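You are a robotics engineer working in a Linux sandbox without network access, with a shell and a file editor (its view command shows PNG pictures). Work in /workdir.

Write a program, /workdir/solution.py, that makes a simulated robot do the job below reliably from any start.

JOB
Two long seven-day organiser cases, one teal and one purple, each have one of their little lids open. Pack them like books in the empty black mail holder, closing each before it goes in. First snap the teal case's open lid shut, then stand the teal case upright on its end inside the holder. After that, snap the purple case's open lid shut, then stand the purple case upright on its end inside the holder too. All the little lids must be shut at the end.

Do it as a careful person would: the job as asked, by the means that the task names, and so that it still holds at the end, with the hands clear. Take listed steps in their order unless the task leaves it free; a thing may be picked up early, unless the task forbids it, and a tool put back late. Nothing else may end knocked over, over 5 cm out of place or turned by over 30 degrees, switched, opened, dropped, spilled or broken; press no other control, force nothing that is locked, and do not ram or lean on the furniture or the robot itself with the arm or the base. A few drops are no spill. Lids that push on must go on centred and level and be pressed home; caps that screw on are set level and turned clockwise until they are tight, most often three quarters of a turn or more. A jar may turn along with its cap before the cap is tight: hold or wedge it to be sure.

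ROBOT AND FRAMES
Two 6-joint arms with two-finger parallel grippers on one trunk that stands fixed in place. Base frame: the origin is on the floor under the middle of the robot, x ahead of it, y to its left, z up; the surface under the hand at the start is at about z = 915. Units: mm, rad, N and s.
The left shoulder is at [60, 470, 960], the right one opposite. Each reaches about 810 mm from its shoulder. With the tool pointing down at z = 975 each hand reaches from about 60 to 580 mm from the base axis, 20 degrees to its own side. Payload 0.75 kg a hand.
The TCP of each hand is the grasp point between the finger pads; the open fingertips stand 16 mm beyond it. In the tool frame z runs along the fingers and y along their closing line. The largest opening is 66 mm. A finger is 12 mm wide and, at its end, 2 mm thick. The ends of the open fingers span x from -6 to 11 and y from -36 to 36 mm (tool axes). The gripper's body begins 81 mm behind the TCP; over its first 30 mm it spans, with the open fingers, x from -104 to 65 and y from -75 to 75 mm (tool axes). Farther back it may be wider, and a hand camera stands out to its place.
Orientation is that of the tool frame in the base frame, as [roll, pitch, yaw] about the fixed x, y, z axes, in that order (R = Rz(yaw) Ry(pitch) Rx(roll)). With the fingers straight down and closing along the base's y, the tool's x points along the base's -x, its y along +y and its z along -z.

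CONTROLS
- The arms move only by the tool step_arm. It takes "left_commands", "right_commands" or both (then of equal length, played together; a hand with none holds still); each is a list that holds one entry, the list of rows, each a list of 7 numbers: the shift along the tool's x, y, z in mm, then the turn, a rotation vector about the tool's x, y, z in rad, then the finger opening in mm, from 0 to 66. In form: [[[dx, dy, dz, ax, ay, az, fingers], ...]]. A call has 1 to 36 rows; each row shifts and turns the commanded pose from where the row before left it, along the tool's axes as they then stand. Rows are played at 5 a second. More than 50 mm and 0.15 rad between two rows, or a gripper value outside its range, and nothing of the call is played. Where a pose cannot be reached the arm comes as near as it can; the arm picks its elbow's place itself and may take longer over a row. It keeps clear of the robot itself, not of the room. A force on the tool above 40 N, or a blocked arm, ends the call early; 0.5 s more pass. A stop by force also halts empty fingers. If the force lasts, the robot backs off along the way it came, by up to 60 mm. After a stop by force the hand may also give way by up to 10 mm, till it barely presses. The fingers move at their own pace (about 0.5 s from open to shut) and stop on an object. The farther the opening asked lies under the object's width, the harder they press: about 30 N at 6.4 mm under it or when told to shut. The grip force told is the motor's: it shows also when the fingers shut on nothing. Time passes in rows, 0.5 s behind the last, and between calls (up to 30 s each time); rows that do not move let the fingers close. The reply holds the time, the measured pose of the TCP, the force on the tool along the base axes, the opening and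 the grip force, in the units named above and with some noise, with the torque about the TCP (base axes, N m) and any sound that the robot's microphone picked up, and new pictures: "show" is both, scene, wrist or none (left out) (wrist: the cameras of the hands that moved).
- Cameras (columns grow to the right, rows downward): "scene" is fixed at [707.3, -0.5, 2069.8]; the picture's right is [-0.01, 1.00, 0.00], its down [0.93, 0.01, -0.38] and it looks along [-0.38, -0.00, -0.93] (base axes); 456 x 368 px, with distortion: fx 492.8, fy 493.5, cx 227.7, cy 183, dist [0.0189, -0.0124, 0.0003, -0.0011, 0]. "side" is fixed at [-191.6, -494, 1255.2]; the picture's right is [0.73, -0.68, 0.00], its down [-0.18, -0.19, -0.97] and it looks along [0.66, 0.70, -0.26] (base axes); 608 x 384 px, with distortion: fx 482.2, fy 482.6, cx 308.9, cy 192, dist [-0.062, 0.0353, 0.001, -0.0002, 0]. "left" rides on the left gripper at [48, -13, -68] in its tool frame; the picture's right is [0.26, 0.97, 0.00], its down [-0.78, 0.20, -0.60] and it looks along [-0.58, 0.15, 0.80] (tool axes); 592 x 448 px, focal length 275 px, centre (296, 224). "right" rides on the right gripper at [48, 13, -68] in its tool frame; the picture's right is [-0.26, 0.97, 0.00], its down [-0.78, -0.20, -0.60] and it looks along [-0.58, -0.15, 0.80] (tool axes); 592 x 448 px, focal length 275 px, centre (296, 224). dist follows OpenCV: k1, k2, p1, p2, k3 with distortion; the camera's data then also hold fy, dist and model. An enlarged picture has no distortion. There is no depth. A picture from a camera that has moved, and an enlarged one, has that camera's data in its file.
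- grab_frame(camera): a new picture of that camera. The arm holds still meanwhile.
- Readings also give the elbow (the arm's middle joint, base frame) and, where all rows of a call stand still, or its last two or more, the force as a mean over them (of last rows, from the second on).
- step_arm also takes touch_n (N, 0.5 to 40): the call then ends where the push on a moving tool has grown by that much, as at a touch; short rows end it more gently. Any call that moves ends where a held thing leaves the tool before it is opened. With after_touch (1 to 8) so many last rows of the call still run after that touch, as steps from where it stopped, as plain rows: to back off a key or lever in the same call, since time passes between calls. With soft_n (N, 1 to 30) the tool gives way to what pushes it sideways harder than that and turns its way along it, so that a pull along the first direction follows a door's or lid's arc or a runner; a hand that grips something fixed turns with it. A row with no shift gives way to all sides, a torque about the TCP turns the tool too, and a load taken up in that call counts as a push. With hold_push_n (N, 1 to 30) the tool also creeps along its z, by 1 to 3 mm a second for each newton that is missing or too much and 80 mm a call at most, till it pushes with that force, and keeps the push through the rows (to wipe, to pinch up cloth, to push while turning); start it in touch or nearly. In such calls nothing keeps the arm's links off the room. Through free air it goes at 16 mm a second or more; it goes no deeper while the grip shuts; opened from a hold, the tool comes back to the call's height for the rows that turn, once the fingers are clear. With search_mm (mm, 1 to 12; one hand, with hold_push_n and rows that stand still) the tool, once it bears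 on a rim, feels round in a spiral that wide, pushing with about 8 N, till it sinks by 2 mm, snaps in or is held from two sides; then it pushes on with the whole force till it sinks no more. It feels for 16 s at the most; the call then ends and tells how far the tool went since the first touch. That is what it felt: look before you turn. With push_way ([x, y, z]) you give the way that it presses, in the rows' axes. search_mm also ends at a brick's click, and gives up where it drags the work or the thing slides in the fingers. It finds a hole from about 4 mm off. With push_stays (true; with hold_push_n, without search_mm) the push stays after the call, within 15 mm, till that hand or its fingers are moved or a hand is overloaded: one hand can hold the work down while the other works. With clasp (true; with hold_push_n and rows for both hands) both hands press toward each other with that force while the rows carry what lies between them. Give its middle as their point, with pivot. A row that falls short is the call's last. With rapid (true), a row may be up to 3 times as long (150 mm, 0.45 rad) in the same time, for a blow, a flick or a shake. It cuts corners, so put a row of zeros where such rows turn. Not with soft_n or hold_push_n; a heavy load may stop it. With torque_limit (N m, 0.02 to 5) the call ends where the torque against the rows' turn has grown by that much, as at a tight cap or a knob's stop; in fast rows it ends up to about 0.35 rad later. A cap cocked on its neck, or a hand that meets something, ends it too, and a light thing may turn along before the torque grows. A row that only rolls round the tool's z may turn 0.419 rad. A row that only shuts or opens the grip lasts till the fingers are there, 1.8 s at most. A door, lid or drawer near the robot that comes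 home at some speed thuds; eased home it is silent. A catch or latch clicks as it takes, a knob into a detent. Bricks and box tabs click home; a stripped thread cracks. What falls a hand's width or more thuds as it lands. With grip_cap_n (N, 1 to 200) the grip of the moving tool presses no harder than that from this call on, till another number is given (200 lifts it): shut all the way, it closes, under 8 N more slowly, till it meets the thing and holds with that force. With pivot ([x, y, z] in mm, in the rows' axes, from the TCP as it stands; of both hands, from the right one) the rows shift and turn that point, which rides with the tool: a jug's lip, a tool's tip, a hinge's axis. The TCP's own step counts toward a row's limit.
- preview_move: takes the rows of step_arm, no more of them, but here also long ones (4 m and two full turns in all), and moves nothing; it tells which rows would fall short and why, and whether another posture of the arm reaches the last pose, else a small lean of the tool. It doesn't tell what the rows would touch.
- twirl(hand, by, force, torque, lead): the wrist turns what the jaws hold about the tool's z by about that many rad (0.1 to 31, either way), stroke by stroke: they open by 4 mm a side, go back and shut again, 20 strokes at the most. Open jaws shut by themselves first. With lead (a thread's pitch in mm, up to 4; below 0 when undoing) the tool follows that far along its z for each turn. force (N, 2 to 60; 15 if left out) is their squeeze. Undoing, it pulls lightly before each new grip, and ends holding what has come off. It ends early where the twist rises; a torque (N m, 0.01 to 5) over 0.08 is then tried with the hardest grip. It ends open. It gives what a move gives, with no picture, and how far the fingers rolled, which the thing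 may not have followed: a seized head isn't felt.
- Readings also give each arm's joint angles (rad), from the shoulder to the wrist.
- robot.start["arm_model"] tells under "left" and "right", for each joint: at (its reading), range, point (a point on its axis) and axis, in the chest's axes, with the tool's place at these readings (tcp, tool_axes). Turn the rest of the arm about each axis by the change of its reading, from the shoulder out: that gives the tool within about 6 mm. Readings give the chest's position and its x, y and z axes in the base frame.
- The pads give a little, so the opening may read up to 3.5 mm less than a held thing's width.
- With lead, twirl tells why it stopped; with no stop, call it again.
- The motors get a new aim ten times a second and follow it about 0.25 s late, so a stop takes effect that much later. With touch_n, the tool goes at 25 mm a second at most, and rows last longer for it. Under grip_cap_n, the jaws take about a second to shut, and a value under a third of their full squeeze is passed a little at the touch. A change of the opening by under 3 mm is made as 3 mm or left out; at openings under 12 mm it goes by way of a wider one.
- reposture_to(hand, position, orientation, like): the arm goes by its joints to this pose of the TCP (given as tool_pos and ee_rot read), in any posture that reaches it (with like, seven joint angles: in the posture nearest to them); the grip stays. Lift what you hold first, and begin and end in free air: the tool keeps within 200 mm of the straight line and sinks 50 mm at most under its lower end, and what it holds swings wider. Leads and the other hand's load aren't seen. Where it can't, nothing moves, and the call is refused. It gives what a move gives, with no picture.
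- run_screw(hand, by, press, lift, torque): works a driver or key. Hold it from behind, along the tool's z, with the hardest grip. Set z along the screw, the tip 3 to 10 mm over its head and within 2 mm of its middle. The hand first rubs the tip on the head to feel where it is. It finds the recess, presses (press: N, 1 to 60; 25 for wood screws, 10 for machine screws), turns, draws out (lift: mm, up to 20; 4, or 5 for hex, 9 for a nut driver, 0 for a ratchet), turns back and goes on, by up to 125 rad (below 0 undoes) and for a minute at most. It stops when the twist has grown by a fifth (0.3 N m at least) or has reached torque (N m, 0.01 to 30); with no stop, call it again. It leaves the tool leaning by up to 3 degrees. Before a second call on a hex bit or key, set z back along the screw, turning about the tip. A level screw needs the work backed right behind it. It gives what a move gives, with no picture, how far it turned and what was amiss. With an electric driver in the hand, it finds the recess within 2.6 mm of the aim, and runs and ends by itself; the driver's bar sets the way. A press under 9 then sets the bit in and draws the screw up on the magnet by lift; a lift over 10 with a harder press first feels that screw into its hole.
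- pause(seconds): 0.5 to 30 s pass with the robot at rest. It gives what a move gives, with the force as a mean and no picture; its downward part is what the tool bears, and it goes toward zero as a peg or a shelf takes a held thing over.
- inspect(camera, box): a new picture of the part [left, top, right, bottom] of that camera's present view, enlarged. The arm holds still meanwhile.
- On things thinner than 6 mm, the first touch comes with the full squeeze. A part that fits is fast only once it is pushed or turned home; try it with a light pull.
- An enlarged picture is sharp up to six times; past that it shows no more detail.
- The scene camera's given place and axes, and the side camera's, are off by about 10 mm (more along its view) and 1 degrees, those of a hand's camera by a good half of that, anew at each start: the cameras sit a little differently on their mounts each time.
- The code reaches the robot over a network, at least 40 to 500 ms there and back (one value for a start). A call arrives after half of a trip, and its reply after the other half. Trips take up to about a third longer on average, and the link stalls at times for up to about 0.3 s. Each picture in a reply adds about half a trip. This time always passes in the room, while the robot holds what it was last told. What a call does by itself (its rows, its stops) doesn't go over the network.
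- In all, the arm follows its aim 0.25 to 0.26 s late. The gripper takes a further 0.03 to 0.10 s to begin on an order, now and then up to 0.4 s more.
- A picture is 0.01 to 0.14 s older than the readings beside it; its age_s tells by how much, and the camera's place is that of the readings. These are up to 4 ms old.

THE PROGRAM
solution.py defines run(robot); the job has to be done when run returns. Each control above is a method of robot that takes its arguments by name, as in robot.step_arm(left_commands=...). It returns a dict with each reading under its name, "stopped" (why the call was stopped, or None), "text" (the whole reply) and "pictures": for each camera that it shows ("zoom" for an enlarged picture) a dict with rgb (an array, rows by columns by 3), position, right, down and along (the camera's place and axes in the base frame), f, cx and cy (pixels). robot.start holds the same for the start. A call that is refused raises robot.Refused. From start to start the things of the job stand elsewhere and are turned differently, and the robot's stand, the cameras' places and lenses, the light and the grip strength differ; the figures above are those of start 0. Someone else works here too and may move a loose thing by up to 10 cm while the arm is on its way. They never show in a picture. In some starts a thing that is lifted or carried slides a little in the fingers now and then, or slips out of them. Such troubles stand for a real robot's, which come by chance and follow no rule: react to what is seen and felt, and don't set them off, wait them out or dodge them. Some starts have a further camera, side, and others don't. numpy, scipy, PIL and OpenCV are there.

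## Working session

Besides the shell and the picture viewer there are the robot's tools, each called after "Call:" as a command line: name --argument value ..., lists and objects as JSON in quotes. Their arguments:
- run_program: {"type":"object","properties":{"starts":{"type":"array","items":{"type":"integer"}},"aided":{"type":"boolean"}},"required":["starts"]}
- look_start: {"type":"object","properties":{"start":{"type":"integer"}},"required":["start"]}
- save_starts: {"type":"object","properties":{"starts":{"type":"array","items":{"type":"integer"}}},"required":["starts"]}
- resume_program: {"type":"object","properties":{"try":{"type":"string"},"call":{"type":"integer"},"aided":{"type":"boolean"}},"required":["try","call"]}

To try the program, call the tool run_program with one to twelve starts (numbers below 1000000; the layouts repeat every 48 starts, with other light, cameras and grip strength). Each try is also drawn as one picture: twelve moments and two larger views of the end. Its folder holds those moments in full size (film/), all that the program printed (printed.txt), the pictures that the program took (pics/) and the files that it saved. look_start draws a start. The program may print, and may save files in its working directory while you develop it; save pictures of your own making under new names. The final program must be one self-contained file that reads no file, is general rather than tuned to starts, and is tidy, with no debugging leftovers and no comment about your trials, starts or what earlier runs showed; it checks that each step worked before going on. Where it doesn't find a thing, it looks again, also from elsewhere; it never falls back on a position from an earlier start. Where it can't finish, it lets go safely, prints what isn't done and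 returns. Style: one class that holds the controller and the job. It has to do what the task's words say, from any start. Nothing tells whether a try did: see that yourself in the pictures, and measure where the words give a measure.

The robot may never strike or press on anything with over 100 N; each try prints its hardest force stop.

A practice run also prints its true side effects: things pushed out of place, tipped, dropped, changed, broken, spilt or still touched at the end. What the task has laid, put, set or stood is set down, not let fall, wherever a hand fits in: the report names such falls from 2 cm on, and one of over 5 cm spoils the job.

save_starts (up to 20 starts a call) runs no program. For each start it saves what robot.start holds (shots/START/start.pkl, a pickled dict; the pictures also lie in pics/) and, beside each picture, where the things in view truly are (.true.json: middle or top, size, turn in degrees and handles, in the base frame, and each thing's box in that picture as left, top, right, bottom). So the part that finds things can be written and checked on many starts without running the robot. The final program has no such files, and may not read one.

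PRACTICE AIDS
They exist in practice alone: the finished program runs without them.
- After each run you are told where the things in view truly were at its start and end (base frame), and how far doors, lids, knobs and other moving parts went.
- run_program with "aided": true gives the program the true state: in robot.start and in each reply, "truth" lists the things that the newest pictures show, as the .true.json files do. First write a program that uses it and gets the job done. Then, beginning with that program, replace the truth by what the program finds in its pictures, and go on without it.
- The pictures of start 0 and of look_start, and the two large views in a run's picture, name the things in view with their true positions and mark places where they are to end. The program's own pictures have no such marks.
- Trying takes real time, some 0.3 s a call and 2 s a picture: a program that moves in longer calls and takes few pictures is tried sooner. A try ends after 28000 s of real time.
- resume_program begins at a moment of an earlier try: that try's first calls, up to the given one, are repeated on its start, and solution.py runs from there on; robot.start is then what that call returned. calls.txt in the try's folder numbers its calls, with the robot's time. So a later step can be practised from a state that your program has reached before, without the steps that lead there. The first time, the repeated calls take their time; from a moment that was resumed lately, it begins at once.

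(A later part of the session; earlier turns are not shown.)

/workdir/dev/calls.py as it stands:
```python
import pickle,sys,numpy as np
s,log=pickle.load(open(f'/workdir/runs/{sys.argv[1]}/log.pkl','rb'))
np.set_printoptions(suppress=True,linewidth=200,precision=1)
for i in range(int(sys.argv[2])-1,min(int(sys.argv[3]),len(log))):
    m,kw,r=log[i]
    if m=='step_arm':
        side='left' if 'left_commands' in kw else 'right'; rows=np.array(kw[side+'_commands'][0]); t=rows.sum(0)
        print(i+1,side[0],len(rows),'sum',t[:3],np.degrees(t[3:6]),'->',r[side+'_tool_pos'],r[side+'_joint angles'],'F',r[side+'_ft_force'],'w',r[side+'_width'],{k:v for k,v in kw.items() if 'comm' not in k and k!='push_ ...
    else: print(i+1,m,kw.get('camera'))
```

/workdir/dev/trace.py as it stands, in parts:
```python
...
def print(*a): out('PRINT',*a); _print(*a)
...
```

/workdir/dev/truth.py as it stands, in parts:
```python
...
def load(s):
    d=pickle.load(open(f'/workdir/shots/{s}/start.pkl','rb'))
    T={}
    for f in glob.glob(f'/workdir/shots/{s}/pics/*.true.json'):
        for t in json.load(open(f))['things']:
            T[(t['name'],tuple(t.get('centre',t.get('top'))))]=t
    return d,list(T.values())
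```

```bash
cd /workdir; cat src/planning.py
```

```text
# ---------------------------------------------------------------- planning
# A plan's risk adds up how near it comes to obstacles and to the ends of the joints' ranges.

def risk_of(clearance):
    return np.exp(np.minimum((10 - clearance) / 5, 20))


def safest(plans):
    return min(plans, key=lambda plan: plan.risk)


def joints_for(arm, T):
    """Joint angles that bring the real hand to poses T; arm.skew leads from the read pose to the real one."""
    return inverse(arm.side, T @ inv(arm.skew))


def path_risk(arm, T, opening, world):
    """Risk of short tool paths T (paths, poses, 4, 4)."""
    q = joints_for(arm, T)
    room = leeway(q).min(1)
    room[~(np.abs(np.diff(q, axis=1)).max((1, 2), initial=0) < 1.2)] = -1
    ok = np.flatnonzero(room > 0.03)
    risk = np.full(len(T), np.inf)
    fingers, palm = finger_balls(opening), palm_balls(arm.side)
    tips = np.interp(fingers[:, 2], (-10, 16), (2, 12))      # the tips are meant to come near the counter
    for part in np.array_split(ok, len(ok) // 300 + 1):
        corners = forward(arm.side, q[part])[1]
        links, radii = link_balls(corners)
        F, P = apply(T[part], fingers[:, :3]), apply(T[part], palm[:, :3])
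        solid = world.fixed + world.holder + arm.avoid
        clear = [gaps(F, fingers[:, 3], solid + world.standing), gaps(F, fingers[:, 3] - tips, [world.counter]),
                 gaps(P, palm[:, 3], solid + world.standing + [world.counter]) - 3,
                 gaps(links, radii, solid + world.standing + [world.counter]) - 5,
                 gaps_to_own_arm(P[..., :-3, :], palm[:-3, 3], corners) + 8]
        if world.lying:
            clear += [gaps(F, fingers[:, 3], world.lying) + 8, gaps(P, palm[:, 3], world.lying)]
        risk[part] = sum(risk_of(c.min(1)) for c in clear)
    risk[ok] += np.exp((0.05 - room[ok]) / 0.08) + np.exp((0.09 - room[ok]) / 0.025)
    for S in world.shunned:
        alike = np.einsum("...ij,ij", T[..., :3, :3], S[:3, :3]) > 2.96
        risk += 2 * (alike & (np.linalg.norm(T[..., :3, 3] - S[:3, 3], axis=-1) < 25)).any(1)
    return risk


# For each face of a case that may be on top: the grasp's place across it, its height, and that of a level hand.
GRIPS = ((-4, 24, 26), (17, 2, 4), (0, -1, -6), (-15, 8, 8))
GRIP_WIDTHS = (48, 31, 48, 31)


def grasp_choices(side, face, leans, alongs):
    """Grasps from a face of a case that clear it with the palm, their top ends, and what each adds to the risk.
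    A grasp lies 'along' from the middle towards the end (+-1) that is to be on top, and leans towards it."""
    end, roll, lean, along = grid((1, -1), (0, np.pi), np.array(leans) * DEG, alongs)
    across, steep, level = GRIPS[face]
    spot = np.c_[end * along, 0 * end + across, steep + (level - steep) * np.sin(lean) ** 2]
    G = pose(turn(0, face * np.pi / 2)) @ pose(turn(1, end * lean) @ turn(2, roll) @ DOWN, spot) @ shift(-3)
    palm = palm_balls(side)
    risk = risk_of(gaps(apply(G, palm[:, :3]), palm[:, 3], case_solid(np.eye(4))))
    ok = (risk < 1) & ((along > 0) | (end > 0))
    return G[ok], end[ok], (risk + 0.1 * (along / 100) ** 2 + 0.1 * np.sin(lean) ** 2)[ok]


def pick_path(T):
    """Poses of an approach and a lift for grasps T; a case is lifted higher out of the holder."""
    lift = np.where(T[..., 2, 3] > COUNTER_Z + RIM, RIM + 20, 50)
    return np.stack([T @ shift(z=-55), T, shift(z=lift) @ T], -3)


def standing_pose(end, facing, x, y):
    """A case on its end on the holder's floor, its underside facing the given way, centred on (x, y)."""
    end, facing, x, y = np.broadcast_arrays(end, facing, x, y)
    R = turn(2, facing) @ turn(0, (end < 0) * np.pi) @ turn(1, -np.pi / 2)
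    section = CASE_SECTION @ R[..., :2, 1:].swapaxes(-1, -2)
    middle = (section.max(-2) + section.min(-2)) / 2
    return pose(R, np.stack([x - middle[..., 0], y - middle[..., 1], np.full(x.shape, FLOOR + CASE_END)], -1))


def entry_path(K, tilt):
    """A case's poses, in the holder's frame, from above the rim down to the standing poses K. It starts
    tilted along the holder by 'tilt', with its foot kept off the end wall, and straightens as it sinks."""
    rim = RIM - FLOOR
    lift = np.array([rim + 32, rim + 18, rim - 5, rim - 35, rim - 65, 15, 0])
    angle = np.asarray(tilt)[..., None] * np.array([1, 1, 0.85, 0.6, 0.3, 0, 0])
    way = np.sign(tilt)[..., None]
    section = apply(K, CASE_POINTS[:6])[..., 0]
    middle, half = (section.max(-1) + section.min(-1))[..., None] / 2, np.ptp(section, axis=-1)[..., None] / 2
    lift = lift + half * np.abs(np.sin(angle))
    reach = way * middle + np.maximum(rim - lift, 0) * np.abs(np.tan(angle)) + half / np.cos(angle)
    back = np.maximum(reach - np.maximum(HOLDER_END - WALL - 14, way * middle + half), 0)
    back[..., :2] = back[..., 2:3]
    return (shift(middle - way * back, 0, FLOOR + lift) @ pose(turn(1, angle))
            @ shift(-middle, 0, -FLOOR) @ K[..., None, :, :])


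def fit_risk(path, world):
    """Risk that a case on paths (paths, poses, 4, 4) meets the holder's walls or topples a case standing in it."""
    P = apply(path, CASE_POINTS)
    return risk_of(gaps(P, 0, holder_walls(world.H, 15)).min(1) + 2) + risk_of(gaps(P, 0, world.standing).min(1)) ** 1.5


def place_risk(arm, G, path, world):
    """Risk of taking a case, held at G, along paths (paths, poses, 4, 4) into the holder and backing off."""
    T = path @ G[..., None, :, :]
    risk = path_risk(arm, np.concatenate([T, T[:, -1:] @ shift(z=-45)], 1), WIDE_OPEN - 2, world)
    ok = np.isfinite(risk)
    risk[ok] += fit_risk(path[ok], world)
    return risk


def placings(arm, G, end, slots, world):
    """For each grasp, the least risky way to stand the case at one of the slots: risks and the case's paths."""
    g, facing, slot, y = grid(np.arange(len(G)), np.arange(-180, 180, 10) * DEG, np.arange(len(slots)), (0, -7))
    K = standing_pose(end[g], facing, np.array(list(slots))[slot], y)
    bias = 0.3 * np.cos(facing) ** 2 + np.array(list(slots.values()))[slot]
    ok = leeway(joints_for(arm, world.H @ K @ G[g])) > 0.03
    g, K, bias = g[ok], K[ok], bias[ok]
    last = (world.H @ K)[:, None]
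    first = path_risk(arm, last @ G[g][:, None], WIDE_OPEN - 2, world) + fit_risk(last, world) + bias
    order = np.argsort(first, kind="stable")[:(first < 12).sum()]
    keep = np.concatenate([order[g[order] == k][:10] for k in range(len(G))])
    i, tilt = grid(keep, np.array([0, -15, 15, -30, 30, -45, 45]) * DEG)
    paths = world.H @ entry_path(K[i], tilt)
    risks = place_risk(arm, G[g[i]], paths, world) + bias[i] + 0.8 * np.abs(tilt)
    risk, path = np.full(len(G), np.inf), np.zeros((len(G),) + paths.shape[1:])
    for j in np.argsort(-risks):
        risk[g[i[j]]], path[g[i[j]]] = risks[j], paths[j]
    return risk, path


STEEP, ALONGS = (-30, -15, 0, 15, 30, 45), (34, 68, 102)
LEANS = STEEP + (60, 75, 90, 97, 105, 112)
SLOTS = (-62, -35, -5, 25, 58)
DETOUR, TOO_RISKY = 1.0, 60.0


def lying_places(face, world):
    """Poses in which a case can lie on the counter, clear of everything, at most a little over an edge."""
    x, y, yaw = grid(np.arange(-40, 300, 20), np.arange(-290, -30, 15), np.arange(-180, 180, 15) * DEG)
    K = pose(turn(2, yaw), np.stack([x, y, 0 * x], -1)) @ RESTS[face]
    P = apply(K, CASE_POINTS)[..., :2]
    over = np.maximum(np.subtract(COUNTER_FROM, P), P - COUNTER_TO).max((1, 2))
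    K = world.room @ K[over < 50]
    return K[gaps(apply(K, CASE_POINTS), 0, world.fixed + world.holder + world.lying) > 25]


def pick_table(arm, places, G, world):
    """The risk of each grasp G (columns) on a case at each of the places (rows)."""
    T = (places[:, None] @ G).reshape(-1, 4, 4)
    return path_risk(arm, pick_path(T), WIDE_OPEN, world).reshape(len(places), len(G))


def plan_relocation(arms, face, starts, goals, goal_risk, world):
    """For a case at each of the starts, the best way to lay it down at one of the goals."""
    plans = [Record(risk=np.inf) for _ in starts]
    for arm in arms:
        G, _, risk = grasp_choices(arm.side, face, STEEP, (0, *ALONGS))
        take = risk + pick_table(arm, starts, G, world)
        useful = np.argsort(take.min(0))[:40]
        G, take = G[useful], take[:, useful]
        leave = goal_risk[:, None] + pick_table(arm, goals, G, world) + DETOUR
        q = joints_for(arm, goals[:, None] @ G)
        for i, K in enumerate(starts):
            total = take[i] + leave + 0.08 * np.nan_to_num(np.abs(q - joints_for(arm, K @ G)).sum(-1))
            goal, g = np.unravel_index(total.argmin(), total.shape)
            if total[goal, g] < plans[i].risk:
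                plans[i] = Record(risk=total[goal, g], arm=arm, grasp=G[g], goal=goals[goal], path=None)
    return plans


def onward_risks(arm, G, risks, limit, places, world):
    """For a case at each of the places, the least risk of taking it into the holder by one of the grasps G."""
    least, useful = np.full(len(places), np.inf), 0
    for j in np.argsort(risks):
        if risks[j] < limit and useful < 8:
            picks = pick_table(arm, places, G[j][None], world)[:, 0]
            least, useful = np.minimum(least, risks[j] + picks), useful + (picks < 3).any()
    return least


def plan_standing(arms, face, K, slots, world):
    """The next step for the case at K: either a grasp from that face and a path into the holder, or, where
    that is less risky, a grasp and a goal on the counter from which it can be taken better."""
    best, options = Record(risk=np.inf), []
    for arm in arms:
        G, end, risk = grasp_choices(arm.side, face, LEANS, ALONGS)
        placing, paths = placings(arm, G, end, slots, world)
        risk = risk + placing
        total = risk + pick_table(arm, K[None], G, world)[0]
        options.append((arm, G, risk))
        j = total.argmin()
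        if total[j] < best.risk:
            best = Record(risk=total[j], arm=arm, grasp=G[j], goal=None, path=paths[j])
    places = lying_places(face, world)
    risk = np.min([onward_risks(*option, min(best.risk - 1.5 * DETOUR, TOO_RISKY), places, world)
                   for option in options], 0)
    top = np.argsort(risk)[:200]
    if not len(top) or best.risk <= risk[top[0]] + DETOUR:
        return best
    best = safest([best] + plan_relocation(arms, face, K[None], places[top], risk[top], world))
    if best.risk <= risk[top[0]] + 4 * DETOUR:
        return best
    stops = places[np.linspace(0, len(places) - 1, 90).astype(int)]
    onward = np.array([plan.risk for plan in plan_relocation(arms, face, stops, places[top], risk[top], world)])
    return safest([best] + plan_relocation(arms, face, K[None], stops, onward, world))


def slot_costs(arms, K, world):
    """For each slot, the risk that a case standing there leaves for the next one, which lies at K."""
    costs = []
    for x in SLOTS:
        then = Record(**{**vars(world), "lying": [], "standing": [box((x - 29, -26, 0), (x + 29, 26, 242), world.H)]})
        free = {other: 0 for other in SLOTS if abs(other - x) > 55}
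        costs.append(min(plan_standing(arms, face_up(K), K, free, then).risk, TOO_RISKY / 2))
    return dict(zip(SLOTS, np.subtract(costs, min(costs))))


def stroke_poses(paths):
    """Poses of the shut hand, in many attitudes, in which its lowest point follows one of the paths."""
    path, back, along, yaw = grid(np.arange(len(paths)), np.arange(-30, 46, 15) * DEG, np.arange(-45, 46, 15) * DEG,
                                  np.arange(0, 360, 30) * DEG)
    R = turn(0, -back) @ turn(1, along) @ turn(2, yaw) @ DOWN
    corners = TIP_CORNERS @ R.swapaxes(-1, -2)
    weights = np.exp(-corners[..., 2:] / 0.7)
    return pose(R[:, None], np.array(paths)[path] - (weights * corners).sum(1)[:, None] / weights.sum(1)[:, None])


def finger_risk(G, boxes):
    """Risk that the shut fingers brush the boxes on paths G."""
    fingers = finger_balls(0)
    return risk_of(gaps(apply(G, fingers[:, :3]), fingers[:, 3], boxes).min(1) + 8)


def best_stroke(arms, K, G, cost, world):
    """The least risky of the strokes G on a case at K: an arm and its poses in the case's frame."""
    cost = cost + 3 * (1 + G[:, 0, 2, 2])      # a leaning hand yields sideways as it presses
    plans = []
    for arm in arms:
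        risk = cost + path_risk(arm, K @ G, 0, world) + path_risk(arm, K @ G[:, :1], WIDE_OPEN, world)
        plans.append(Record(risk=risk.min(), arm=arm, path=G[risk.argmin()]))
    return safest(plans)


def plan_closing(arms, K, lids, world):
    """A stroke that ends on the front of the first open lid; it starts behind the lid if that stands up."""
    i = min(lids)
    if lids[i] > 15 * DEG:
        paths = [[(y, 112), (y, 62), (15, 60), (0, 56), (-8, 48), (-12, 40), (-15, 35)] for y in (30, 42, 54)]
    else:
        paths = [[(-15, 112), (-15, 62), (-15, 35)]]
    G = stroke_poses([[(LID_PITCH * (i - 3), y, z) for y, z in path] for path in paths])
    forwards, others = -G[:, 0, 1, 2], tab_boxes(lids)[:i] + tab_boxes(lids)[i + 1:]
    G[:, -1, 1, 3] += 8 * forwards      # a hand that points forwards would tip the case sooner
    cost = (4 * np.maximum(-forwards, 0) + 0.2 * G[:, 0, 1, 0] ** 2 + 0.1 * G[:, 0, 0, 0] * np.sign(i - 3)
            + finger_risk(G[:, :2], case_solid(np.eye(4), lids)) + finger_risk(shift(z=-7) @ G[:, -1:], others))
    return best_stroke(arms, K, G, cost, world)


def plan_righting(arms, K, lids, world):
    """A stroke across the top of a case that lies on its side, from its lids towards its underside."""
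    rest = RESTS[face_up(K)]
    way = -np.sign(rest[1, 2])
    G = stroke_poses([[(x, -75 * way, 112), (x, -75 * way, 73), (x, -75 * way, 38), (x, 10 * way, 38)]
                      for x in LID_PITCH * np.arange(-2.5, 3)])
    beside_lid = np.min([np.abs(G[:, -1, 0, 3] - LID_PITCH * (i - 3)) for i in lids], 0)
    cost = finger_risk(G[:, :3], case_solid(rest, lids)) + risk_of(beside_lid - 30) + (G[:, -1, 0, 3] / 100) ** 2
    plan = best_stroke(arms, K @ inv(rest), G, cost, world)
    return Record(risk=plan.risk, arm=plan.arm, path=inv(rest) @ plan.path)


def awkwardness(arms, K, lids, world):
    """The least risk in shutting the open lids of a case at K and in picking it up."""
    picks = []
    for arm in arms:
        G, _, risk = grasp_choices(arm.side, 0, STEEP, (0, *ALONGS))
        picks.append((risk + pick_table(arm, K[None], G, world)[0]).min())
    return min(picks) + (plan_closing(arms, K, lids, world).risk if lids else 0)


def plan_dragging(arms, K, lids, world):
    """A stroke that draws a case along the counter to a less awkward place; None if that isn't worth it."""
    best, limit = None, min(awkwardness(arms, K, lids, world), TOO_RISKY) - 2 * DETOUR
    outline = apply(K, CASE_POINTS * (1, 1, 0) + (0, 0, 14))
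    for length, heading in product((30, 45, 60, 80), np.arange(0, 360, 20) * DEG):
        way = length * np.array([np.cos(heading), np.sin(heading), 0])
        goal, swept = K @ shift(*way), outline + np.linspace(0, 1, 6)[:, None, None] * (K[:3, :3] @ way)
        clear = gaps(swept, 0, world.fixed + world.holder)
        toll = length / 100 + risk_of(gaps(swept[1:], 0, world.lying).min() + 13)     # the other case may be nudged
        if limit < toll + 1 or clear.min() < min(clear[0] - 1, 12):
            continue
        if not on_counter((inv(world.room) @ goal)[:2, 3], (60, 70, 70, 70)):
            continue
        risk = toll + awkwardness(arms, goal, lids, world)
        if risk < limit:
            spots = [np.array([LID_PITCH * (i - 3), -6 * np.sin(heading), 28]) for i in range(1, 6) if i not in lids]
            G = stroke_poses([[spot + (0, 0, 84), spot + (0, 0, 34), spot + (0, 0, 7), spot + way,
                               spot + way + (0, 0, 84)] for spot in spots])
            cost = finger_risk(shift(z=-7) @ G[:, 1:3], tab_boxes(lids)) + (G[:, 2, 0, 3] / 150) ** 2
            plan = best_stroke(arms, K, G, cost, world)
            if risk + plan.risk < limit:
                best, limit = Record(arm=plan.arm, path=plan.path[:3], way=K[:3, :3] @ way), risk + plan.risk
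    return best


def plan_overlook(arm, lens, spot, world):
    """The least risky pose from which a hand's camera has a good view of a spot."""
    x, y, z, pitch, yaw = grid((-80, 0, 80, 160), (-110, -170, -230), (170, 230, 290), np.array([0, 30, 60]) * DEG,
                               np.arange(0, 360, 30) * DEG)
    T = world.room @ pose(turn(2, yaw) @ turn(1, -pitch) @ DOWN, np.c_[x, y, z])
    X = apply(inv(T @ lens), spot)
    risk = path_risk(arm, T[:, None], WIDE_OPEN, world) + 4 * np.arccos(X[:, 2] / np.linalg.norm(X, axis=1)) ** 2
    return Record(risk=risk.min(), arm=arm, pose=T[risk.argmin()])


def clearances(arm, q, load, world):
    """How far postures q keep the arm, and a case held at 'load' in the tool frame, from everything."""
    solid = world.fixed + world.holder + world.standing + world.lying + [world.counter] + arm.avoid
    T, corners = forward(arm.side, q)
    palm = palm_balls(arm.side)[:-3]
    least = np.minimum(gaps(*arm_balls(arm.side, q, arm.opening, arm.skew), solid),
                       gaps_to_own_arm(apply(T, palm[:, :3]), palm[:, 3], corners) + 18)
    if load is not None:
        P = apply(T @ arm.skew @ load, CASE_POINTS)
        least = np.minimum(least, np.minimum(gaps(P, 0, solid), gaps_to_own_arm(P, 0, corners)))
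    return least


JOINT_REACH = np.array([500, 450, 400, 220, 280, 150])     # about how far a joint's turn moves things, per rad


def joint_line(a, b, step):
    n = int(np.linalg.norm((b - a) * JOINT_REACH) / step) + 1
    return a + np.linspace(0, 1, n + 1)[1:, None] * (b - a)


def swing_clearances(T, load, world):
    """How far a case held by hands at T stays from the holder and what stands in it, should it swing down a bit."""
    (x, _, z), down = load[:3, 3], -T[:, 2, :3]
    swing = np.clip(np.arctan2(z * down[:, 0] - x * down[:, 2], x * down[:, 0] + z * down[:, 2]), -35 * DEG, 35 * DEG)
    K = T[:, None] @ pose(turn(1, swing[:, None] * (0, 0.5, 1))) @ load
    return gaps(apply(K, CASE_POINTS.reshape(-1, 6, 3)[::2].reshape(-1, 3)), 0, world.holder + world.standing).min(1)


def travel_toll(arm, q, load, world):
    """What it costs to pass through postures q, and their clearances."""
    clear = clearances(arm, q, load, world)
    toll = 1 + np.exp(np.minimum((22 - clear) / 5, 12))
    toll += np.clip(-gaps(*arm_balls(arm.side, q, 0, arm.skew), UNSEEN) / 10, 0, 10)
    if load is not None:
        T = forward(arm.side, q)[0] @ arm.skew
        middle = (inv(world.room) @ T @ load)[:, :3, 3]
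        inside = np.minimum(middle[:, :2] - COUNTER_FROM, COUNTER_TO - middle[:, :2]).min(1)
        toll += np.clip((50 - inside) / 25, 0, 6) + middle[:, 2] / 200      # should it slip, the counter is to catch it
        toll += np.exp((35 - np.maximum(swing_clearances(T, load, world), 0)) / 9)
    return toll, clear


def stopovers(arm, way, rng):
    """Postures that a better way may lead through: behind the ends of this one, above it and all round it."""
    ends = forward(arm.side, way[[0, -1]])[0]
    along = rng.choice(np.vstack([joint_line(a, b, 20) for a, b in zip(way, way[1:])]), 150)
    scatter = rng.normal(0, (0.3, 0.3, 0.3, 0.5, 0.4, 0.5), along.shape) * rng.random((len(along), 1))
    poses = [[T @ shift(z=-d) for T in ends for d in (25, 60, 110)]]
    poses += [shift(z=np.array([25, 60, 110, 170, 240, 320])) @ T for T in ends]
    for T in [*ends] * 25 + [*forward(arm.side, along)[0]]:
        poses += [[nudge(T, rng.normal((0, 0, 200, 0, 0, 0), (90, 90, 110, 0.3, 0.3, 0.3)) * rng.random())]]
    q = np.vstack([inverse(arm.side, np.vstack(poses)), along + scatter])
    return q[leeway(q) > np.clip(leeway(way[0]), 0, 0.05)]


def any_way(start, goal, is_free, rng):
    """Grow a tree of free moves from each end till the two meet; the postures on the way, or None."""
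    low = np.maximum(np.minimum(start, goal) - 1.2, JOINT_MIN + 0.05)
    high = np.minimum(np.maximum(start, goal) + 1.2, JOINT_MAX - 0.05)
    trees = [[[start]], [[goal]]]      # each holds the chains of postures from its root
    for step in range(1200):
        target, tips = rng.uniform(low, high), {}
        for k in (step % 2, 1 - step % 2):
            chain = trees[k][np.linalg.norm(([c[-1] for c in trees[k]] - target) * JOINT_REACH, axis=1).argmin()]
            line = joint_line(chain[-1], target, 12)[:None if tips else 20]
            free = np.cumprod(is_free(line)).sum()
            if free < min(len(line), 3):
                break
            target = line[-1] if free == len(line) else line[free - 2]
            tips[k] = chain + [target]
            trees[k].append(tips[k])
            if len(tips) == 2 and free == len(line):
                return np.array(tips[0] + tips[1][-2::-1])
    return None


def plan_travel(arm, start, goal, load, world):
    """Postures from start to goal on a short way that keeps clear of everything; None if there is none."""
    rng = np.random.default_rng(len(world.shunned))
    allowed = min(clearances(arm, np.array([start, goal]), load, world).min() - 3, 6)

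    def improved(way):
        q = stopovers(arm, way, rng)
        q = np.vstack([way, q[clearances(arm, q, load, world) > 8]])
        length = np.linalg.norm((q[:, None] - q) * JOINT_REACH, axis=-1)
        tolls = travel_toll(arm, q, load, world)[0]
        cost = 30 + length * (tolls[:, None] + tolls) / 2 * np.maximum(length / 400, 1)
        tried = np.eye(len(q), dtype=bool)
        best = list(range(len(way)))
        for step in range(151):      # legs are tried only as they come to lie on the cheapest way
            legs = [(a, b) for a, b in zip(best, best[1:]) if not tried[a, b]]
            for a, b in legs:
                tolls, clear = travel_toll(arm, joint_line(q[a], q[b], 12), load, world)
                cost[a, b] = cost[b, a] = 30 + length[a, b] * tolls.mean() * (1 if clear.min() > allowed else 1e6)
                tried[a, b] = tried[b, a] = True
            known = cost if step < 150 else np.where(tried, cost, np.inf)
            before, best = dijkstra(known, indices=len(way) - 1, return_predecessors=True)[1], [0]
            while best[-1] != len(way) - 1:
                best.append(before[best[-1]])
            if tried[best[:-1], best[1:]].all():
                return q[best]

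    def least_clearance(way):
        return min(clearances(arm, joint_line(a, b, 12), load, world).min() for a, b in zip(way, way[1:]))

    way = improved(np.array([start, goal]))
    if least_clearance(way) <= allowed:
        way = any_way(start, goal, lambda q: clearances(arm, q, load, world) > allowed + 2, rng)
        if way is None:
            return None
        way = improved(way)
    for _ in range(3):
        if load is not None or len(way) > 3 or least_clearance(way) < allowed + 12:
            way = improved(way)
    return way


def resting_posture(arm, now, eyes, world):
    """A posture over the robot's own table that is out of the way of the work and of the cameras' view of it."""
    x, y, z, pitch = grid(np.arange(-40, 200, 40), np.arange(130, 340, 40), (1000, 1060, 1120),
                          np.array([0, 30, 60]) * DEG)
    spots = np.c_[x, y * np.sign(SHOULDER[arm.side][1]), z]
    way = spots - SHOULDER[arm.side]
    q = inverse(arm.side, pose(turn(2, np.arctan2(way[:, 1], way[:, 0])) @ turn(1, np.pi - pitch), spots))
    q = q[leeway(q) > 0.15]
    centres, radii = arm_balls(arm.side, q, WIDE_OPEN, arm.skew)
    work = apply(world.room, np.array([(0, 0, 200), (-80, -40, 100), (0, -230, 0), (200, -100, 0), (0, -150, 200)]))
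    cost = travel_toll(arm, q, None, world)[0] + 0.1 * np.abs(q - now).sum(1)
    cost += 5 * np.exp(-gaps(centres, radii, [box((-200, -330, 0), (300, 40, 400), world.room)]) / 60)
    for eye, spot in product(eyes, work):
        line = (spot - eye) / np.linalg.norm(spot - eye)
        beside = (np.linalg.norm(np.cross(centres - eye, line), axis=-1) - radii).min(1)
        cost += 0.5 * np.exp(-np.maximum(beside, 0) / 30)
    return q[cost.argmin()]
```

```bash
cd /workdir; python dev/calls.py 019_start360 150 215 | cut -c1-230; grep -n "setback" runs/019_start360/printed.txt | head -20
```

```text
150 r 4 sum [-10.4  -2.  -15.6] [ 1.2 -1.3 -0.1] -> [449.4, 88.1, 959.9] [0.88, 0.766, 0.0, 0.916, 0.414, 0.764, -0.66] F [19.6, 24.3, 1.7] w 66.1   
151 r 2 sum [-3.   3.9 -3.7] [-0.1  0.2 -0.3] -> [448.8, 87.1, 963.3] [0.881, 0.756, 0.0, 0.923, 0.405, 0.764, -0.658] F [21.6, 24.5, 0.3] w 66.1   
152 grab_frame right
153 r 4 sum [ 9.1  1.9 18.8] [-0.2  1.1  0.6] -> [445.9, 91.7, 966.1] [0.892, 0.761, 0.0, 0.908, 0.386, 0.766, -0.623] F [-16.4, -20.3, -2.3] w 66.1   
154 r 2 sum [ 2.3 -3.3  4.5] [-0.1 -0.2 -0.4] -> [447.1, 94.5, 961.6] [0.892, 0.777, 0.0, 0.892, 0.394, 0.766, -0.641] F [-18.0, -21.0, -3.4] w 66.1   
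155 r 3 sum [-1.5 -1.9 -5.8] [ 0.5 -0.1  0.4] -> [450.0, 92.4, 961.6] [0.888, 0.777, 0.0, 0.89, 0.389, 0.766, -0.637] F [-2.0, -1.8, -0.2] w 66.1   
156 r 3 sum [-5.3  2.8 -4.7] [-0.2 -0.6  0.1] -> [449.5, 92.6, 959.8] [0.888, 0.777, 0.0, 0.899, 0.396, 0.759, -0.635] F [4.1, 6.2, -2.2] w 66.1   
157 r 10 sum [ 9.4  2.6 43.6] [-0.4  1.3 -0.2] -> [455.1, 114.1, 936.6] [0.904, 0.904, 0.0, 0.735, 0.367, 0.791, -0.593] F [-20.6, -26.9, -3.7] w 66.1   
158 r 2 sum [-0.  0. -0.] [-0. -0.  0.] -> [454.8, 114.6, 936.9] [0.904, 0.908, 0.0, 0.726, 0.361, 0.798, -0.59] F [-18.9, -25.0, -0.2] w 50.0   
159 r 8 sum [-35.3  -2.4 -35.4] [ 0.  -0.   0.1] -> [454.0, 114.8, 984.2] [0.906, 0.922, 0.0, 0.538, 0.311, 0.967, -0.515] F [-23.1, -28.5, -7.3] w 49.9   
160 grab_frame right
161 inspect scene
162 inspect side
163 r 2 sum [ -6.1 -13.2 -16.2] [ 2.9 -0.5  2.3] -> [464.1, 108.8, 986.7] [0.899, 0.923, 0.0, 0.525, 0.272, 0.97, -0.456] F [13.2, 16.8, 2.3] w 49.9   
164 grab_frame right
165 r 4 sum [ 17.3 -14.2 -11.8] [5.2 2.3 3.9] -> [467.1, 101.7, 975.9] [0.897, 0.897, 0.0, 0.599, 0.239, 0.935, -0.424] F [-23.4, -27.8, -7.1] w 49.9  stopped in row 3 (right hand): the force on the tool passed its limit at 40 N (
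166 r 2 sum [-13.3   5.5  -5.2] [-1.5 -1.5 -1.6] -> [464.8, 108.8, 988.7] [0.899, 0.932, 0.0, 0.501, 0.265, 0.983, -0.45] F [-21.5, -26.7, -7.1] w 49.9   
167 r 5 sum [  0.6 -24.5 -29. ] [8.6 2.4 3.6] -> [468.9, 101.8, 985.7] [0.899, 0.911, 0.0, 0.541, 0.216, 0.974, -0.407] F [-22.6, -27.4, -8.0] w 49.9  stopped in row 4 (right hand): the force on the tool passed its limit at 40 N (
168 r 2 sum [-7.4  5.5 -0.2] [-2.  -1.6 -1.3] -> [463.0, 108.4, 989.9] [0.899, 0.916, 0.0, 0.531, 0.274, 0.97, -0.459] F [-23.4, -26.7, -8.2] w 49.9   
169 r 6 sum [ -3.2  -8.1 -32.2] [7.1 0.1 6.4] -> [464.7, 105.0, 986.5] [0.899, 0.899, 0.0, 0.569, 0.251, 0.949, -0.431] F [-22.3, -27.2, -6.8] w 49.9  stopped in row 4 (right hand): the force on the tool passed its limit at 40 N (
170 r 2 sum [-5.7  2.  -2. ] [-1.1 -0.9 -1.1] -> [462.0, 109.6, 989.9] [0.899, 0.916, 0.0, 0.529, 0.281, 0.97, -0.466] F [-23.0, -27.9, -7.7] w 49.9   
171 r 1 sum [-1.1  8.1  3.5] [-1.7 -0.2 -1.6] -> [456.8, 113.9, 990.9] [0.899, 0.927, 0.0, 0.511, 0.321, 0.981, -0.515] F [8.1, 9.5, 6.2] w 49.9   
172 grab_frame right
173 r 2 sum [2.2 0.1 2.3] [0.4 0.6 0.3] -> [457.6, 113.0, 985.1] [0.901, 0.939, 0.0, 0.499, 0.304, 0.991, -0.496] F [7.2, 8.2, 4.3] w 49.9   
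174 r 8 sum [5.7 2.7 5. ] [ 0.3 -2.  -0.9] -> [456.1, 113.0, 970.4] [0.904, 0.922, 0.0, 0.579, 0.311, 0.935, -0.518] F [-21.6, -26.3, -7.0] w 49.9  stopped in row 7 (right hand): the force on the tool passed its limit at 40 N (the
175 r 7 sum [-28.9  -2.2 -30.3] [ 0.1 -3.  -0.6] -> [456.0, 115.2, 987.1] [0.902, 0.93, 0.0, 0.517, 0.321, 0.972, -0.518] F [5.3, 6.1, 2.3] w 49.9  stopped in row 7 (right hand): the force on the tool passed its limit at 40 N (the
176 r 1 sum [-1.2 -1.  -2.3] [0.2 0.4 0.3] -> [455.9, 113.9, 990.7] [0.902, 0.93, 0.0, 0.501, 0.311, 0.993, -0.504] F [-20.4, -24.2, -8.6] w 49.9   
177 grab_frame right
178 r 3 sum [4.3 0.5 4.9] [ 0.   0.3 -0.2] -> [456.8, 114.3, 988.3] [0.902, 0.93, 0.0, 0.51, 0.312, 0.979, -0.51] F [8.2, 10.8, 6.6] w 49.9   
179 r 8 sum [5.8 1.6 4.2] [ 0.4 -1.6 -0.3] -> [456.6, 113.1, 980.7] [0.902, 0.923, 0.0, 0.543, 0.311, 0.962, -0.517] F [-19.1, -24.8, -7.8] w 49.9  stopped in row 5 (right hand): the force on the tool passed its limit at 40 N (the
180 r 3 sum [-8.9  0.8 -7.8] [-0.1 -0.5  0.3] -> [455.2, 114.1, 990.7] [0.902, 0.925, 0.0, 0.513, 0.316, 0.983, -0.51] F [-14.0, -16.2, -7.9] w 49.9   
181 r 1 sum [ 1.7 -1.   2.3] [0.2 0.3 0.1] -> [456.9, 113.1, 990.5] [0.902, 0.925, 0.0, 0.513, 0.305, 0.983, -0.501] F [-14.0, -19.1, -5.0] w 49.9   
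182 grab_frame right
183 r 2 sum [0.9 1.3 2.5] [-0.4  0.1 -0.3] -> [455.6, 113.7, 992.8] [0.902, 0.925, 0.0, 0.506, 0.311, 0.991, -0.503] F [-18.5, -22.5, -6.2] w 49.9   
184 r 3 sum [ 5.8 -1.7  5.9] [0.  0.4 0.2] -> [455.9, 114.3, 983.4] [0.902, 0.937, 0.0, 0.508, 0.312, 0.986, -0.51] F [-13.9, -18.2, -2.4] w 49.9   
185 r 5 sum [-20.   -2.1 -20.6] [ 1.1 -2.3 -0.4] -> [457.5, 114.9, 988.1] [0.902, 0.941, 0.0, 0.49, 0.307, 0.99, -0.501] F [-3.4, -4.7, -6.0] w 49.9   
186 r 6 sum [23.3  4.6 21.4] [-0.4  0.4 -0.1] -> [457.6, 113.8, 975.8] [0.902, 0.934, 0.0, 0.541, 0.311, 0.958, -0.515] F [-19.8, -24.6, -7.9] w 49.9  stopped in row 4 (right hand): the force on the tool passed its limit at 40 N (
187 r 11 sum [-23.5  -1.5 -27.4] [ 0.9 -2.2 -0.4] -> [455.9, 113.5, 978.9] [0.904, 0.932, 0.0, 0.529, 0.307, 0.974, -0.504] F [-4.8, -5.5, -1.4] w 49.9  stopped in row 7 (right hand): the force on the tool passed its limit at 40 N
188 r 1 sum [-8.1 -1.2 -7.3] [ 0.1 -0.8 -0.1] -> [455.6, 114.6, 991.5] [0.904, 0.934, 0.0, 0.494, 0.309, 0.993, -0.501] F [-5.9, -5.9, -1.0] w 49.9   
189 grab_frame right
190 r 3 sum [ 5.4 -0.6  4.9] [-0.   0.4 -0.1] -> [456.1, 114.3, 980.6] [0.902, 0.932, 0.0, 0.527, 0.312, 0.97, -0.515] F [13.1, 19.1, 5.2] w 49.9   
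191 r 3 sum [-7.6 -1.2 -7.6] [ 0.3 -0.4  0.1] -> [456.1, 113.9, 992.2] [0.902, 0.934, 0.0, 0.49, 0.311, 0.997, -0.501] F [-18.4, -22.0, -8.3] w 49.9   
192 r 3 sum [5.2 1.4 6. ] [-0.1  0.5 -0.3] -> [457.7, 113.7, 991.9] [0.902, 0.935, 0.0, 0.489, 0.302, 0.993, -0.503] F [-15.2, -21.7, -4.5] w 49.9   
193 r 2 sum [0.3 1.9 0.6] [-0.5 -0.2  0.3] -> [457.2, 114.4, 986.0] [0.904, 0.935, 0.0, 0.508, 0.304, 0.981, -0.503] F [11.4, 13.6, 5.6] w 49.9   
194 r 8 sum [6.9 0.2 4.5] [ 0.3 -1.6 -0.3] -> [455.6, 113.5, 967.9] [0.904, 0.922, 0.0, 0.588, 0.319, 0.929, -0.527] F [-18.9, -25.0, -7.7] w 49.9  stopped in row 7 (right hand): the force on the tool passed its limit at 40 N (the
1:setback: the right arm has met something
2:setback: the right arm has met something
3:setback: the right arm has met something
4:setback: the right arm has met something
5:setback: the right arm has met something
6:setback: the right arm has met something
7:setback: the right arm has met something
8:setback: the right arm has met something
9:setback: the right arm has met something
```

```bash
cd /workdir; cat > dev/stops.py <<'EOF'
import pickle,sys,glob,numpy as np
np.set_printoptions(suppress=True,linewidth=200,precision=2)
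rows=[]
for f in sorted(glob.glob('/workdir/runs/01[3-9]_*/log.pkl')+glob.glob('/workdir/runs/02*/log.pkl')):
    s,log=pickle.load(open(f,'rb'))
    for i,(m,kw,r) in enumerate(log):
        if m=='step_arm' and isinstance(r,dict) and 'stopped' in r:
            side='left' if 'left_commands' in kw else 'right'
            q=r[side+'_joint angles']; F=np.linalg.norm(r[side+'_ft_force'])
            opt='hold_push_n' in kw
            rows.append((q[3],F,20<r[side+'_width']<58 and r[side+'_grip_force']>5,opt,bool(r['stopped'])))
            if r['stopped'] and '019_start360' not in f: print(f.split('/')[-2],i+1,side,'q3',q[3],'F',np.array(r[side+'_ft_force']),'w',r[side+'_width'],kw.get('hold_push_n'),r['stopped'][:60])
R=np.array(rows,float)
for lo in np.arange(0.4,1.3,0.1):
    for held in (0,1):
        k=(R[:,0]>=lo)&(R[:,0]<lo+0.1)&(R[:,2]==held)&(R[:,3]==0)
        if k.any(): print('q3 %.1f held %d n %d F50 %.0f F90 %.0f max %.0f stops %d'%(lo,held,k.sum(),*np.percentile(R[k,1],[50,90,100]),R[k,4].sum()))
EOF
timeout 500 python dev/stops.py
```

```text
014_start49 37 right q3 1.019 F [-11.2 -12.   -3. ] w 0.0 None stopped in row 5 (right hand): the force on the tool passed 
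014_start49 71 right q3 0.955 F [-10.4 -12.7  -3.8] w 0.0 None stopped in row 4 (right hand): the force on the tool passed 
014_start55 188 right q3 1.316 F [-3.  -1.7 -0.3] w 0.0 16 stopped in row 11 (right hand): the force on the tool passed
014_start56 92 left q3 2.372 F [-6.9 -0.9  2.8] w 66.0 None stopped in row 13 (left hand): the force on the tool passed 
014_start56 123 left q3 2.302 F [-0.1 -2.3 -0.1] w 0.0 None stopped in row 10 (left hand): the held thing left the tool;
014_start60 283 right q3 0.67 F [ -5.6 -10.5  -3.2] w 49.6 None stopped in row 5 (right hand): the force on the tool passed 
015_start277 77 right q3 1.307 F [-3.2 -4.7  2. ] w 0.0 None stopped in row 3 (right hand): the force on the tool passed 
016_start325 61 right q3 1.501 F [-1.9 -6.5 -3.6] w 0.0 16 stopped in row 9 (right hand): the force on the tool passed 
016_start326 182 right q3 1.415 F [-2.3 -2.  -1.4] w 0.0 20 stopped in row 6 (right hand): the force on the tool passed 
017_start338 235 left q3 1.475 F [ 4.9 -4.4  4.3] w 0.0 30 stopped in row 7 (left hand): the force on the tool passed i
017_start338 266 left q3 1.431 F [1.7 0.  0.7] w 0.0 24 stopped in row 7 (left hand): the force on the tool passed i
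017_start338 299 left q3 1.422 F [-0.2 -1.1  1.3] w 0.0 24 stopped in row 7 (left hand): the force on the tool passed i
017_start338 329 left q3 1.426 F [ 0.8 -0.3  0.7] w 0.0 24 stopped in row 7 (left hand): the force on the tool passed i
017_start338 362 left q3 1.464 F [ 0.  -1.2  0.4] w 0.0 27 stopped in row 6 (left hand): the force on the tool passed i
017_start341 53 right q3 0.642 F [-14.4 -20.5  -8.8] w 0.0 None stopped in row 2 (right hand): the force on the tool passed 
017_start341 116 right q3 0.668 F [-4.9 -8.5 -3.2] w 49.3 None stopped in row 5 (right hand): the force on the tool passed 
017_start341 118 right q3 0.658 F [ -6.5 -14.4  -3.8] w 49.3 None stopped in row 4 (right hand): the force on the tool passed 
017_start347 253 right q3 0.602 F [-5.8 -8.8 -4.8] w 0.0 None stopped in row 1 (right hand): the held thing left the tool;
017_start347 274 right q3 0.846 F [-1.2 -5.2 -1.5] w 0.0 None stopped in row 5 (right hand): the force on the tool passed 
018_start348 309 right q3 0.719 F [ -6.8 -12.4  -4.3] w 49.5 None stopped in row 5 (right hand): the force on the tool passed 
018_start353 158 left q3 1.531 F [-3.6  1.2  8.3] w 21.8 2 stopped in row 8 (left hand): the held thing left the tool; 
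018_start356 33 right q3 1.588 F [-4.8 -6.4 -2.2] w 0.0 12 stopped in row 9 (right hand): the force on the tool passed 
019_start353 152 left q3 2.196 F [-1.  -0.4  0.8] w 0.0 None stopped in row 7 (left hand): the held thing left the tool; 
019_start353 394 left q3 1.129 F [7.8 0.1 2.1] w 0.0 27 stopped in row 7 (left hand): the force on the tool passed i
019_start353 462 left q3 1.531 F [1.4 0.2 1.2] w 0.0 27 stopped in row 7 (left hand): the force on the tool passed i
019_start353 529 left q3 1.148 F [5.4 0.6 2.7] w 0.0 20 stopped in row 7 (left hand): the force on the tool passed i
019_start353 714 left q3 1.286 F [-3.7  3.4 -2.9] w 0.0 None stopped in row 4 (left hand): the held thing left the tool; 
q3 0.4 held 0 n 9 F50 11 F90 19 max 22 stops 0
q3 0.4 held 1 n 9 F50 15 F90 31 max 36 stops 0
q3 0.5 held 0 n 31 F50 31 F90 34 max 38 stops 0
q3 0.5 held 1 n 37 F50 31 F90 37 max 38 stops 9
q3 0.6 held 0 n 100 F50 24 F90 36 max 39 stops 2
q3 0.6 held 1 n 112 F50 21 F90 34 max 37 stops 3
q3 0.7 held 0 n 287 F50 25 F90 33 max 37 stops 0
q3 0.7 held 1 n 273 F50 24 F90 33 max 38 stops 1
q3 0.8 held 0 n 434 F50 25 F90 31 max 37 stops 1
q3 0.8 held 1 n 376 F50 19 F90 30 max 36 stops 0
q3 0.9 held 0 n 467 F50 18 F90 30 max 35 stops 1
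q3 0.9 held 1 n 316 F50 15 F90 29 max 35 stops 0
q3 1.0 held 0 n 495 F50 20 F90 27 max 31 stops 1
q3 1.0 held 1 n 240 F50 15 F90 27 max 31 stops 0
q3 1.1 held 0 n 533 F50 19 F90 24 max 28 stops 0
q3 1.1 held 1 n 276 F50 18 F90 25 max 30 stops 0
q3 1.2 held 0 n 518 F50 17 F90 23 max 31 stops 1
q3 1.2 held 1 n 226 F50 15 F90 23 max 27 stops 0
```

```bash
cd /workdir; cat dev/sub.py; cat /tmp/dsurv.py; cat dev/surv.py; cat src/mk.sh; cat runs/019_start353/printed.txt; grep -n "survey\|find_case" runs/019_start353/trace.txt | cut -c1-200 | head -50
```

```text
def sub(path,pairs):
    path='/workdir/src/'+path+'.py' if '/' not in path else path
    s=open(path).read()
    for a,b in pairs:
        assert s.count(a)==1,(path,s.count(a),a)
        s=s.replace(a,b)
    open(path,'w').write(s)
import sys
A=sys.argv[1:]; sys.argv=['x']
exec(open('/workdir/dev/surv.py').read())
ims=[]; _id=identify
def identify(belief,sights,places,spread,*a):
    for T in places:
        f=_id(belief,sights,[T],spread,*a); n=sights[0].name
        if n in A[3].split(',') and REC[0].n>=int(A[4]):
            seen=with_lids(sights,f.lids); _print('   fit',n,REC[0].n,f6(twist(np.eye(4),T)),f6(twist(np.eye(4),f.belief.pose[n])),f.score,f.lids,[agreement(s,relation(f.belief,s)[0]).tolist() for s in seen]); ims.extend(draw_sights(f.belief,seen))
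    return _id(belief,sights,places,spread,*a)
p=one(A[0],errors(A[0],int(A[1]),float(A[2])))
for l in LINES: _print(l.split(' e')[0])
mont(ims[:8],2,'/tmp/replay.png',1.3)
# surv.py ref | surv.py test SEED0 SEED1 SCALE [filter]: first survey of logged runs, with fresh errors of the fixed cameras
import sys,glob,copy
ARGS=sys.argv[1:]
exec(open('/workdir/dev/replay.py').read().split("if __name__")[0])
from multiprocessing import Pool
def short(run):
    p=f'/tmp/surv/{run}.pkl'
    if not os.path.exists(p):
        os.makedirs('/tmp/surv',exist_ok=True)
        start,log=pickle.load(open(f'/workdir/runs/{run}/log.pkl','rb'))
        n=int([l for l in open(f'/workdir/runs/{run}/trace.txt') if l.split()[0] in('take','shut_lid','drag')][0].split('#')[1].split()[0])
        pickle.dump((start,log[:n]),open(p,'wb'))
    return pickle.load(open(p,'rb'))
def _park(s,arm): arm.home=s.joints(arm)
Packer.park=_park
def _seek(s,c): raise End
Packer.seek=_seek
def shifted(pic,D):
    pic['position']=apply(D,np.array(pic['position'],float))
    for k in('right','down','along'): pic[k]=D[:3,:3]@np.array(pic[k],float)
def one(run,D=None):
    f=Fake.__new__(Fake); f.start,f.log=short(run); f.i=0; f.stop=len(f.log); f.last=dict(f.start); f.start=f.last; f.idle=0; f.used=set()
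    if D:
        for c in D: shifted(f.start['pictures'][c],D[c])
        for name,kw,r in f.log:
            if kw.get('camera') in D:
                for pic in r['pictures'].values(): shifted(pic,D[kw['camera']])
    r=Rec(f); REC[0]=r; p=P[0]=Packer(r); LINES.clear(); t=time.time()
    for _ in range(3):
        try: p.survey(); break
        except RuntimeError as e: out('ERR',e)
        except End: out('END'); break
    p.time=time.time()-t
    return p
def ref(run):
    p=one(run)
    return run,dict(given={c:v.T for c,v in p.cameras.items()},pose=p.belief.pose,rel={c:p.from_holder(c) for c in COLOURS},lids=p.lids,lines=list(LINES))
def errors(run,seed,scale):
    R=REF[run]; rng=np.random.default_rng([seed,int(run.split('start')[1])]); D={}
    for c in R['given']:
        T=R['pose'][c]; E=pose(Rotation.from_rotvec(rng.normal(0,0.6*DEG*scale,3)).as_matrix(),rng.normal(size=3)*(6,6,12)*scale)
        D[c]=T@E@inv(R['given'][c])
    return D
def test(a):
    run,seed,scale=a; R=REF[run]; p=one(run,errors(run,seed,scale)); bad=[]
    for c,l in zip(COLOURS,(3,5)):
        if c not in p.found: bad.append(c+' missing'); continue
        if set(p.lids[c])!={l}: bad.append(f'{c} lids {list(p.lids[c])}')
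        d=twist(R['rel'][c],p.from_holder(c))
        if np.linalg.norm(d[:3])>12 or np.linalg.norm(d[3:])>4*DEG: bad.append(c+f6(d))
    return run,seed,bad,p.time,list(LINES)
RUNS=[r.split('/')[-2] for r in sorted(glob.glob('/workdir/runs/*/log.pkl')) if r.split('/')[-2]>='014']
if os.path.exists('/tmp/surv/ref.pkl'): REF=pickle.load(open('/tmp/surv/ref.pkl','rb'))
if __name__=='__main__' and ARGS:
    if ARGS[0]=='ref':
        if len(ARGS)>1: REF.update(Pool(2).map(ref,[r for r in RUNS if any(x in r for x in ARGS[1:])],1))
        else: REF=dict(Pool(2).map(ref,RUNS,1))
        pickle.dump(REF,open('/tmp/surv/ref.pkl','wb'))
        for run,R in REF.items():
            if len(ARGS)==1 or any(x in run for x in ARGS[1:]): _print(run,[list(R['lids'][c]) for c in COLOURS],*[f6(twist(R['given'][c],R['pose'][c])) for c in R['given']],*[l.split()[-1] for l in R['lines'][-3:]])
    else:
        jobs=[(r,s,float(ARGS[3])) for s in range(int(ARGS[1]),int(ARGS[2])) for r in RUNS if len(ARGS)<5 or any(x in r for x in ARGS[4:])]
        res=[]
        for x in Pool(2).imap(test,jobs,1):
            res.append(x)
            if x[2]: _print(x[0],x[1],x[2],*[l.split()[-1] for l in x[4][-3:]],flush=True)
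        _print(len(res),'tests',sum(bool(x[2]) for x in res),'bad; mean time',np.mean([x[3] for x in res]).round(1))
        pickle.dump(res,open('/tmp/surv/last.pkl','wb'))
#!/bin/bash
# mk.sh [trace]
cd /workdir; cat src/geometry.py src/vision.py src/planning.py src/job.py > solution.py
for x in "$@"; do cat dev/$x.py >> solution.py; done
python -c "compile(open('solution.py').read(),'s','exec')"
setback: the teal case has slipped out of the fingers
setback: the teal case is not seen where it should be
setback: the teal case is not seen where it should be
setback: the teal case is not seen where it should be
setback: the teal case is not to be seen
setback: the lid of the teal case has not snapped shut
setback: the lid of the teal case has not snapped shut
setback: the purple case has slipped out of the fingers
1:survey  #0 t=0
58:survey  #154 t=312
67:survey  #180 t=386
77:survey  #206 t=462
111:survey  #289 t=674
120:survey  #333 t=787
142:survey  #400 t=935
163:survey  #468 t=1106
199:survey  #609 t=1401
237:survey  #716 t=1643
295:survey  #920 t=1991
```

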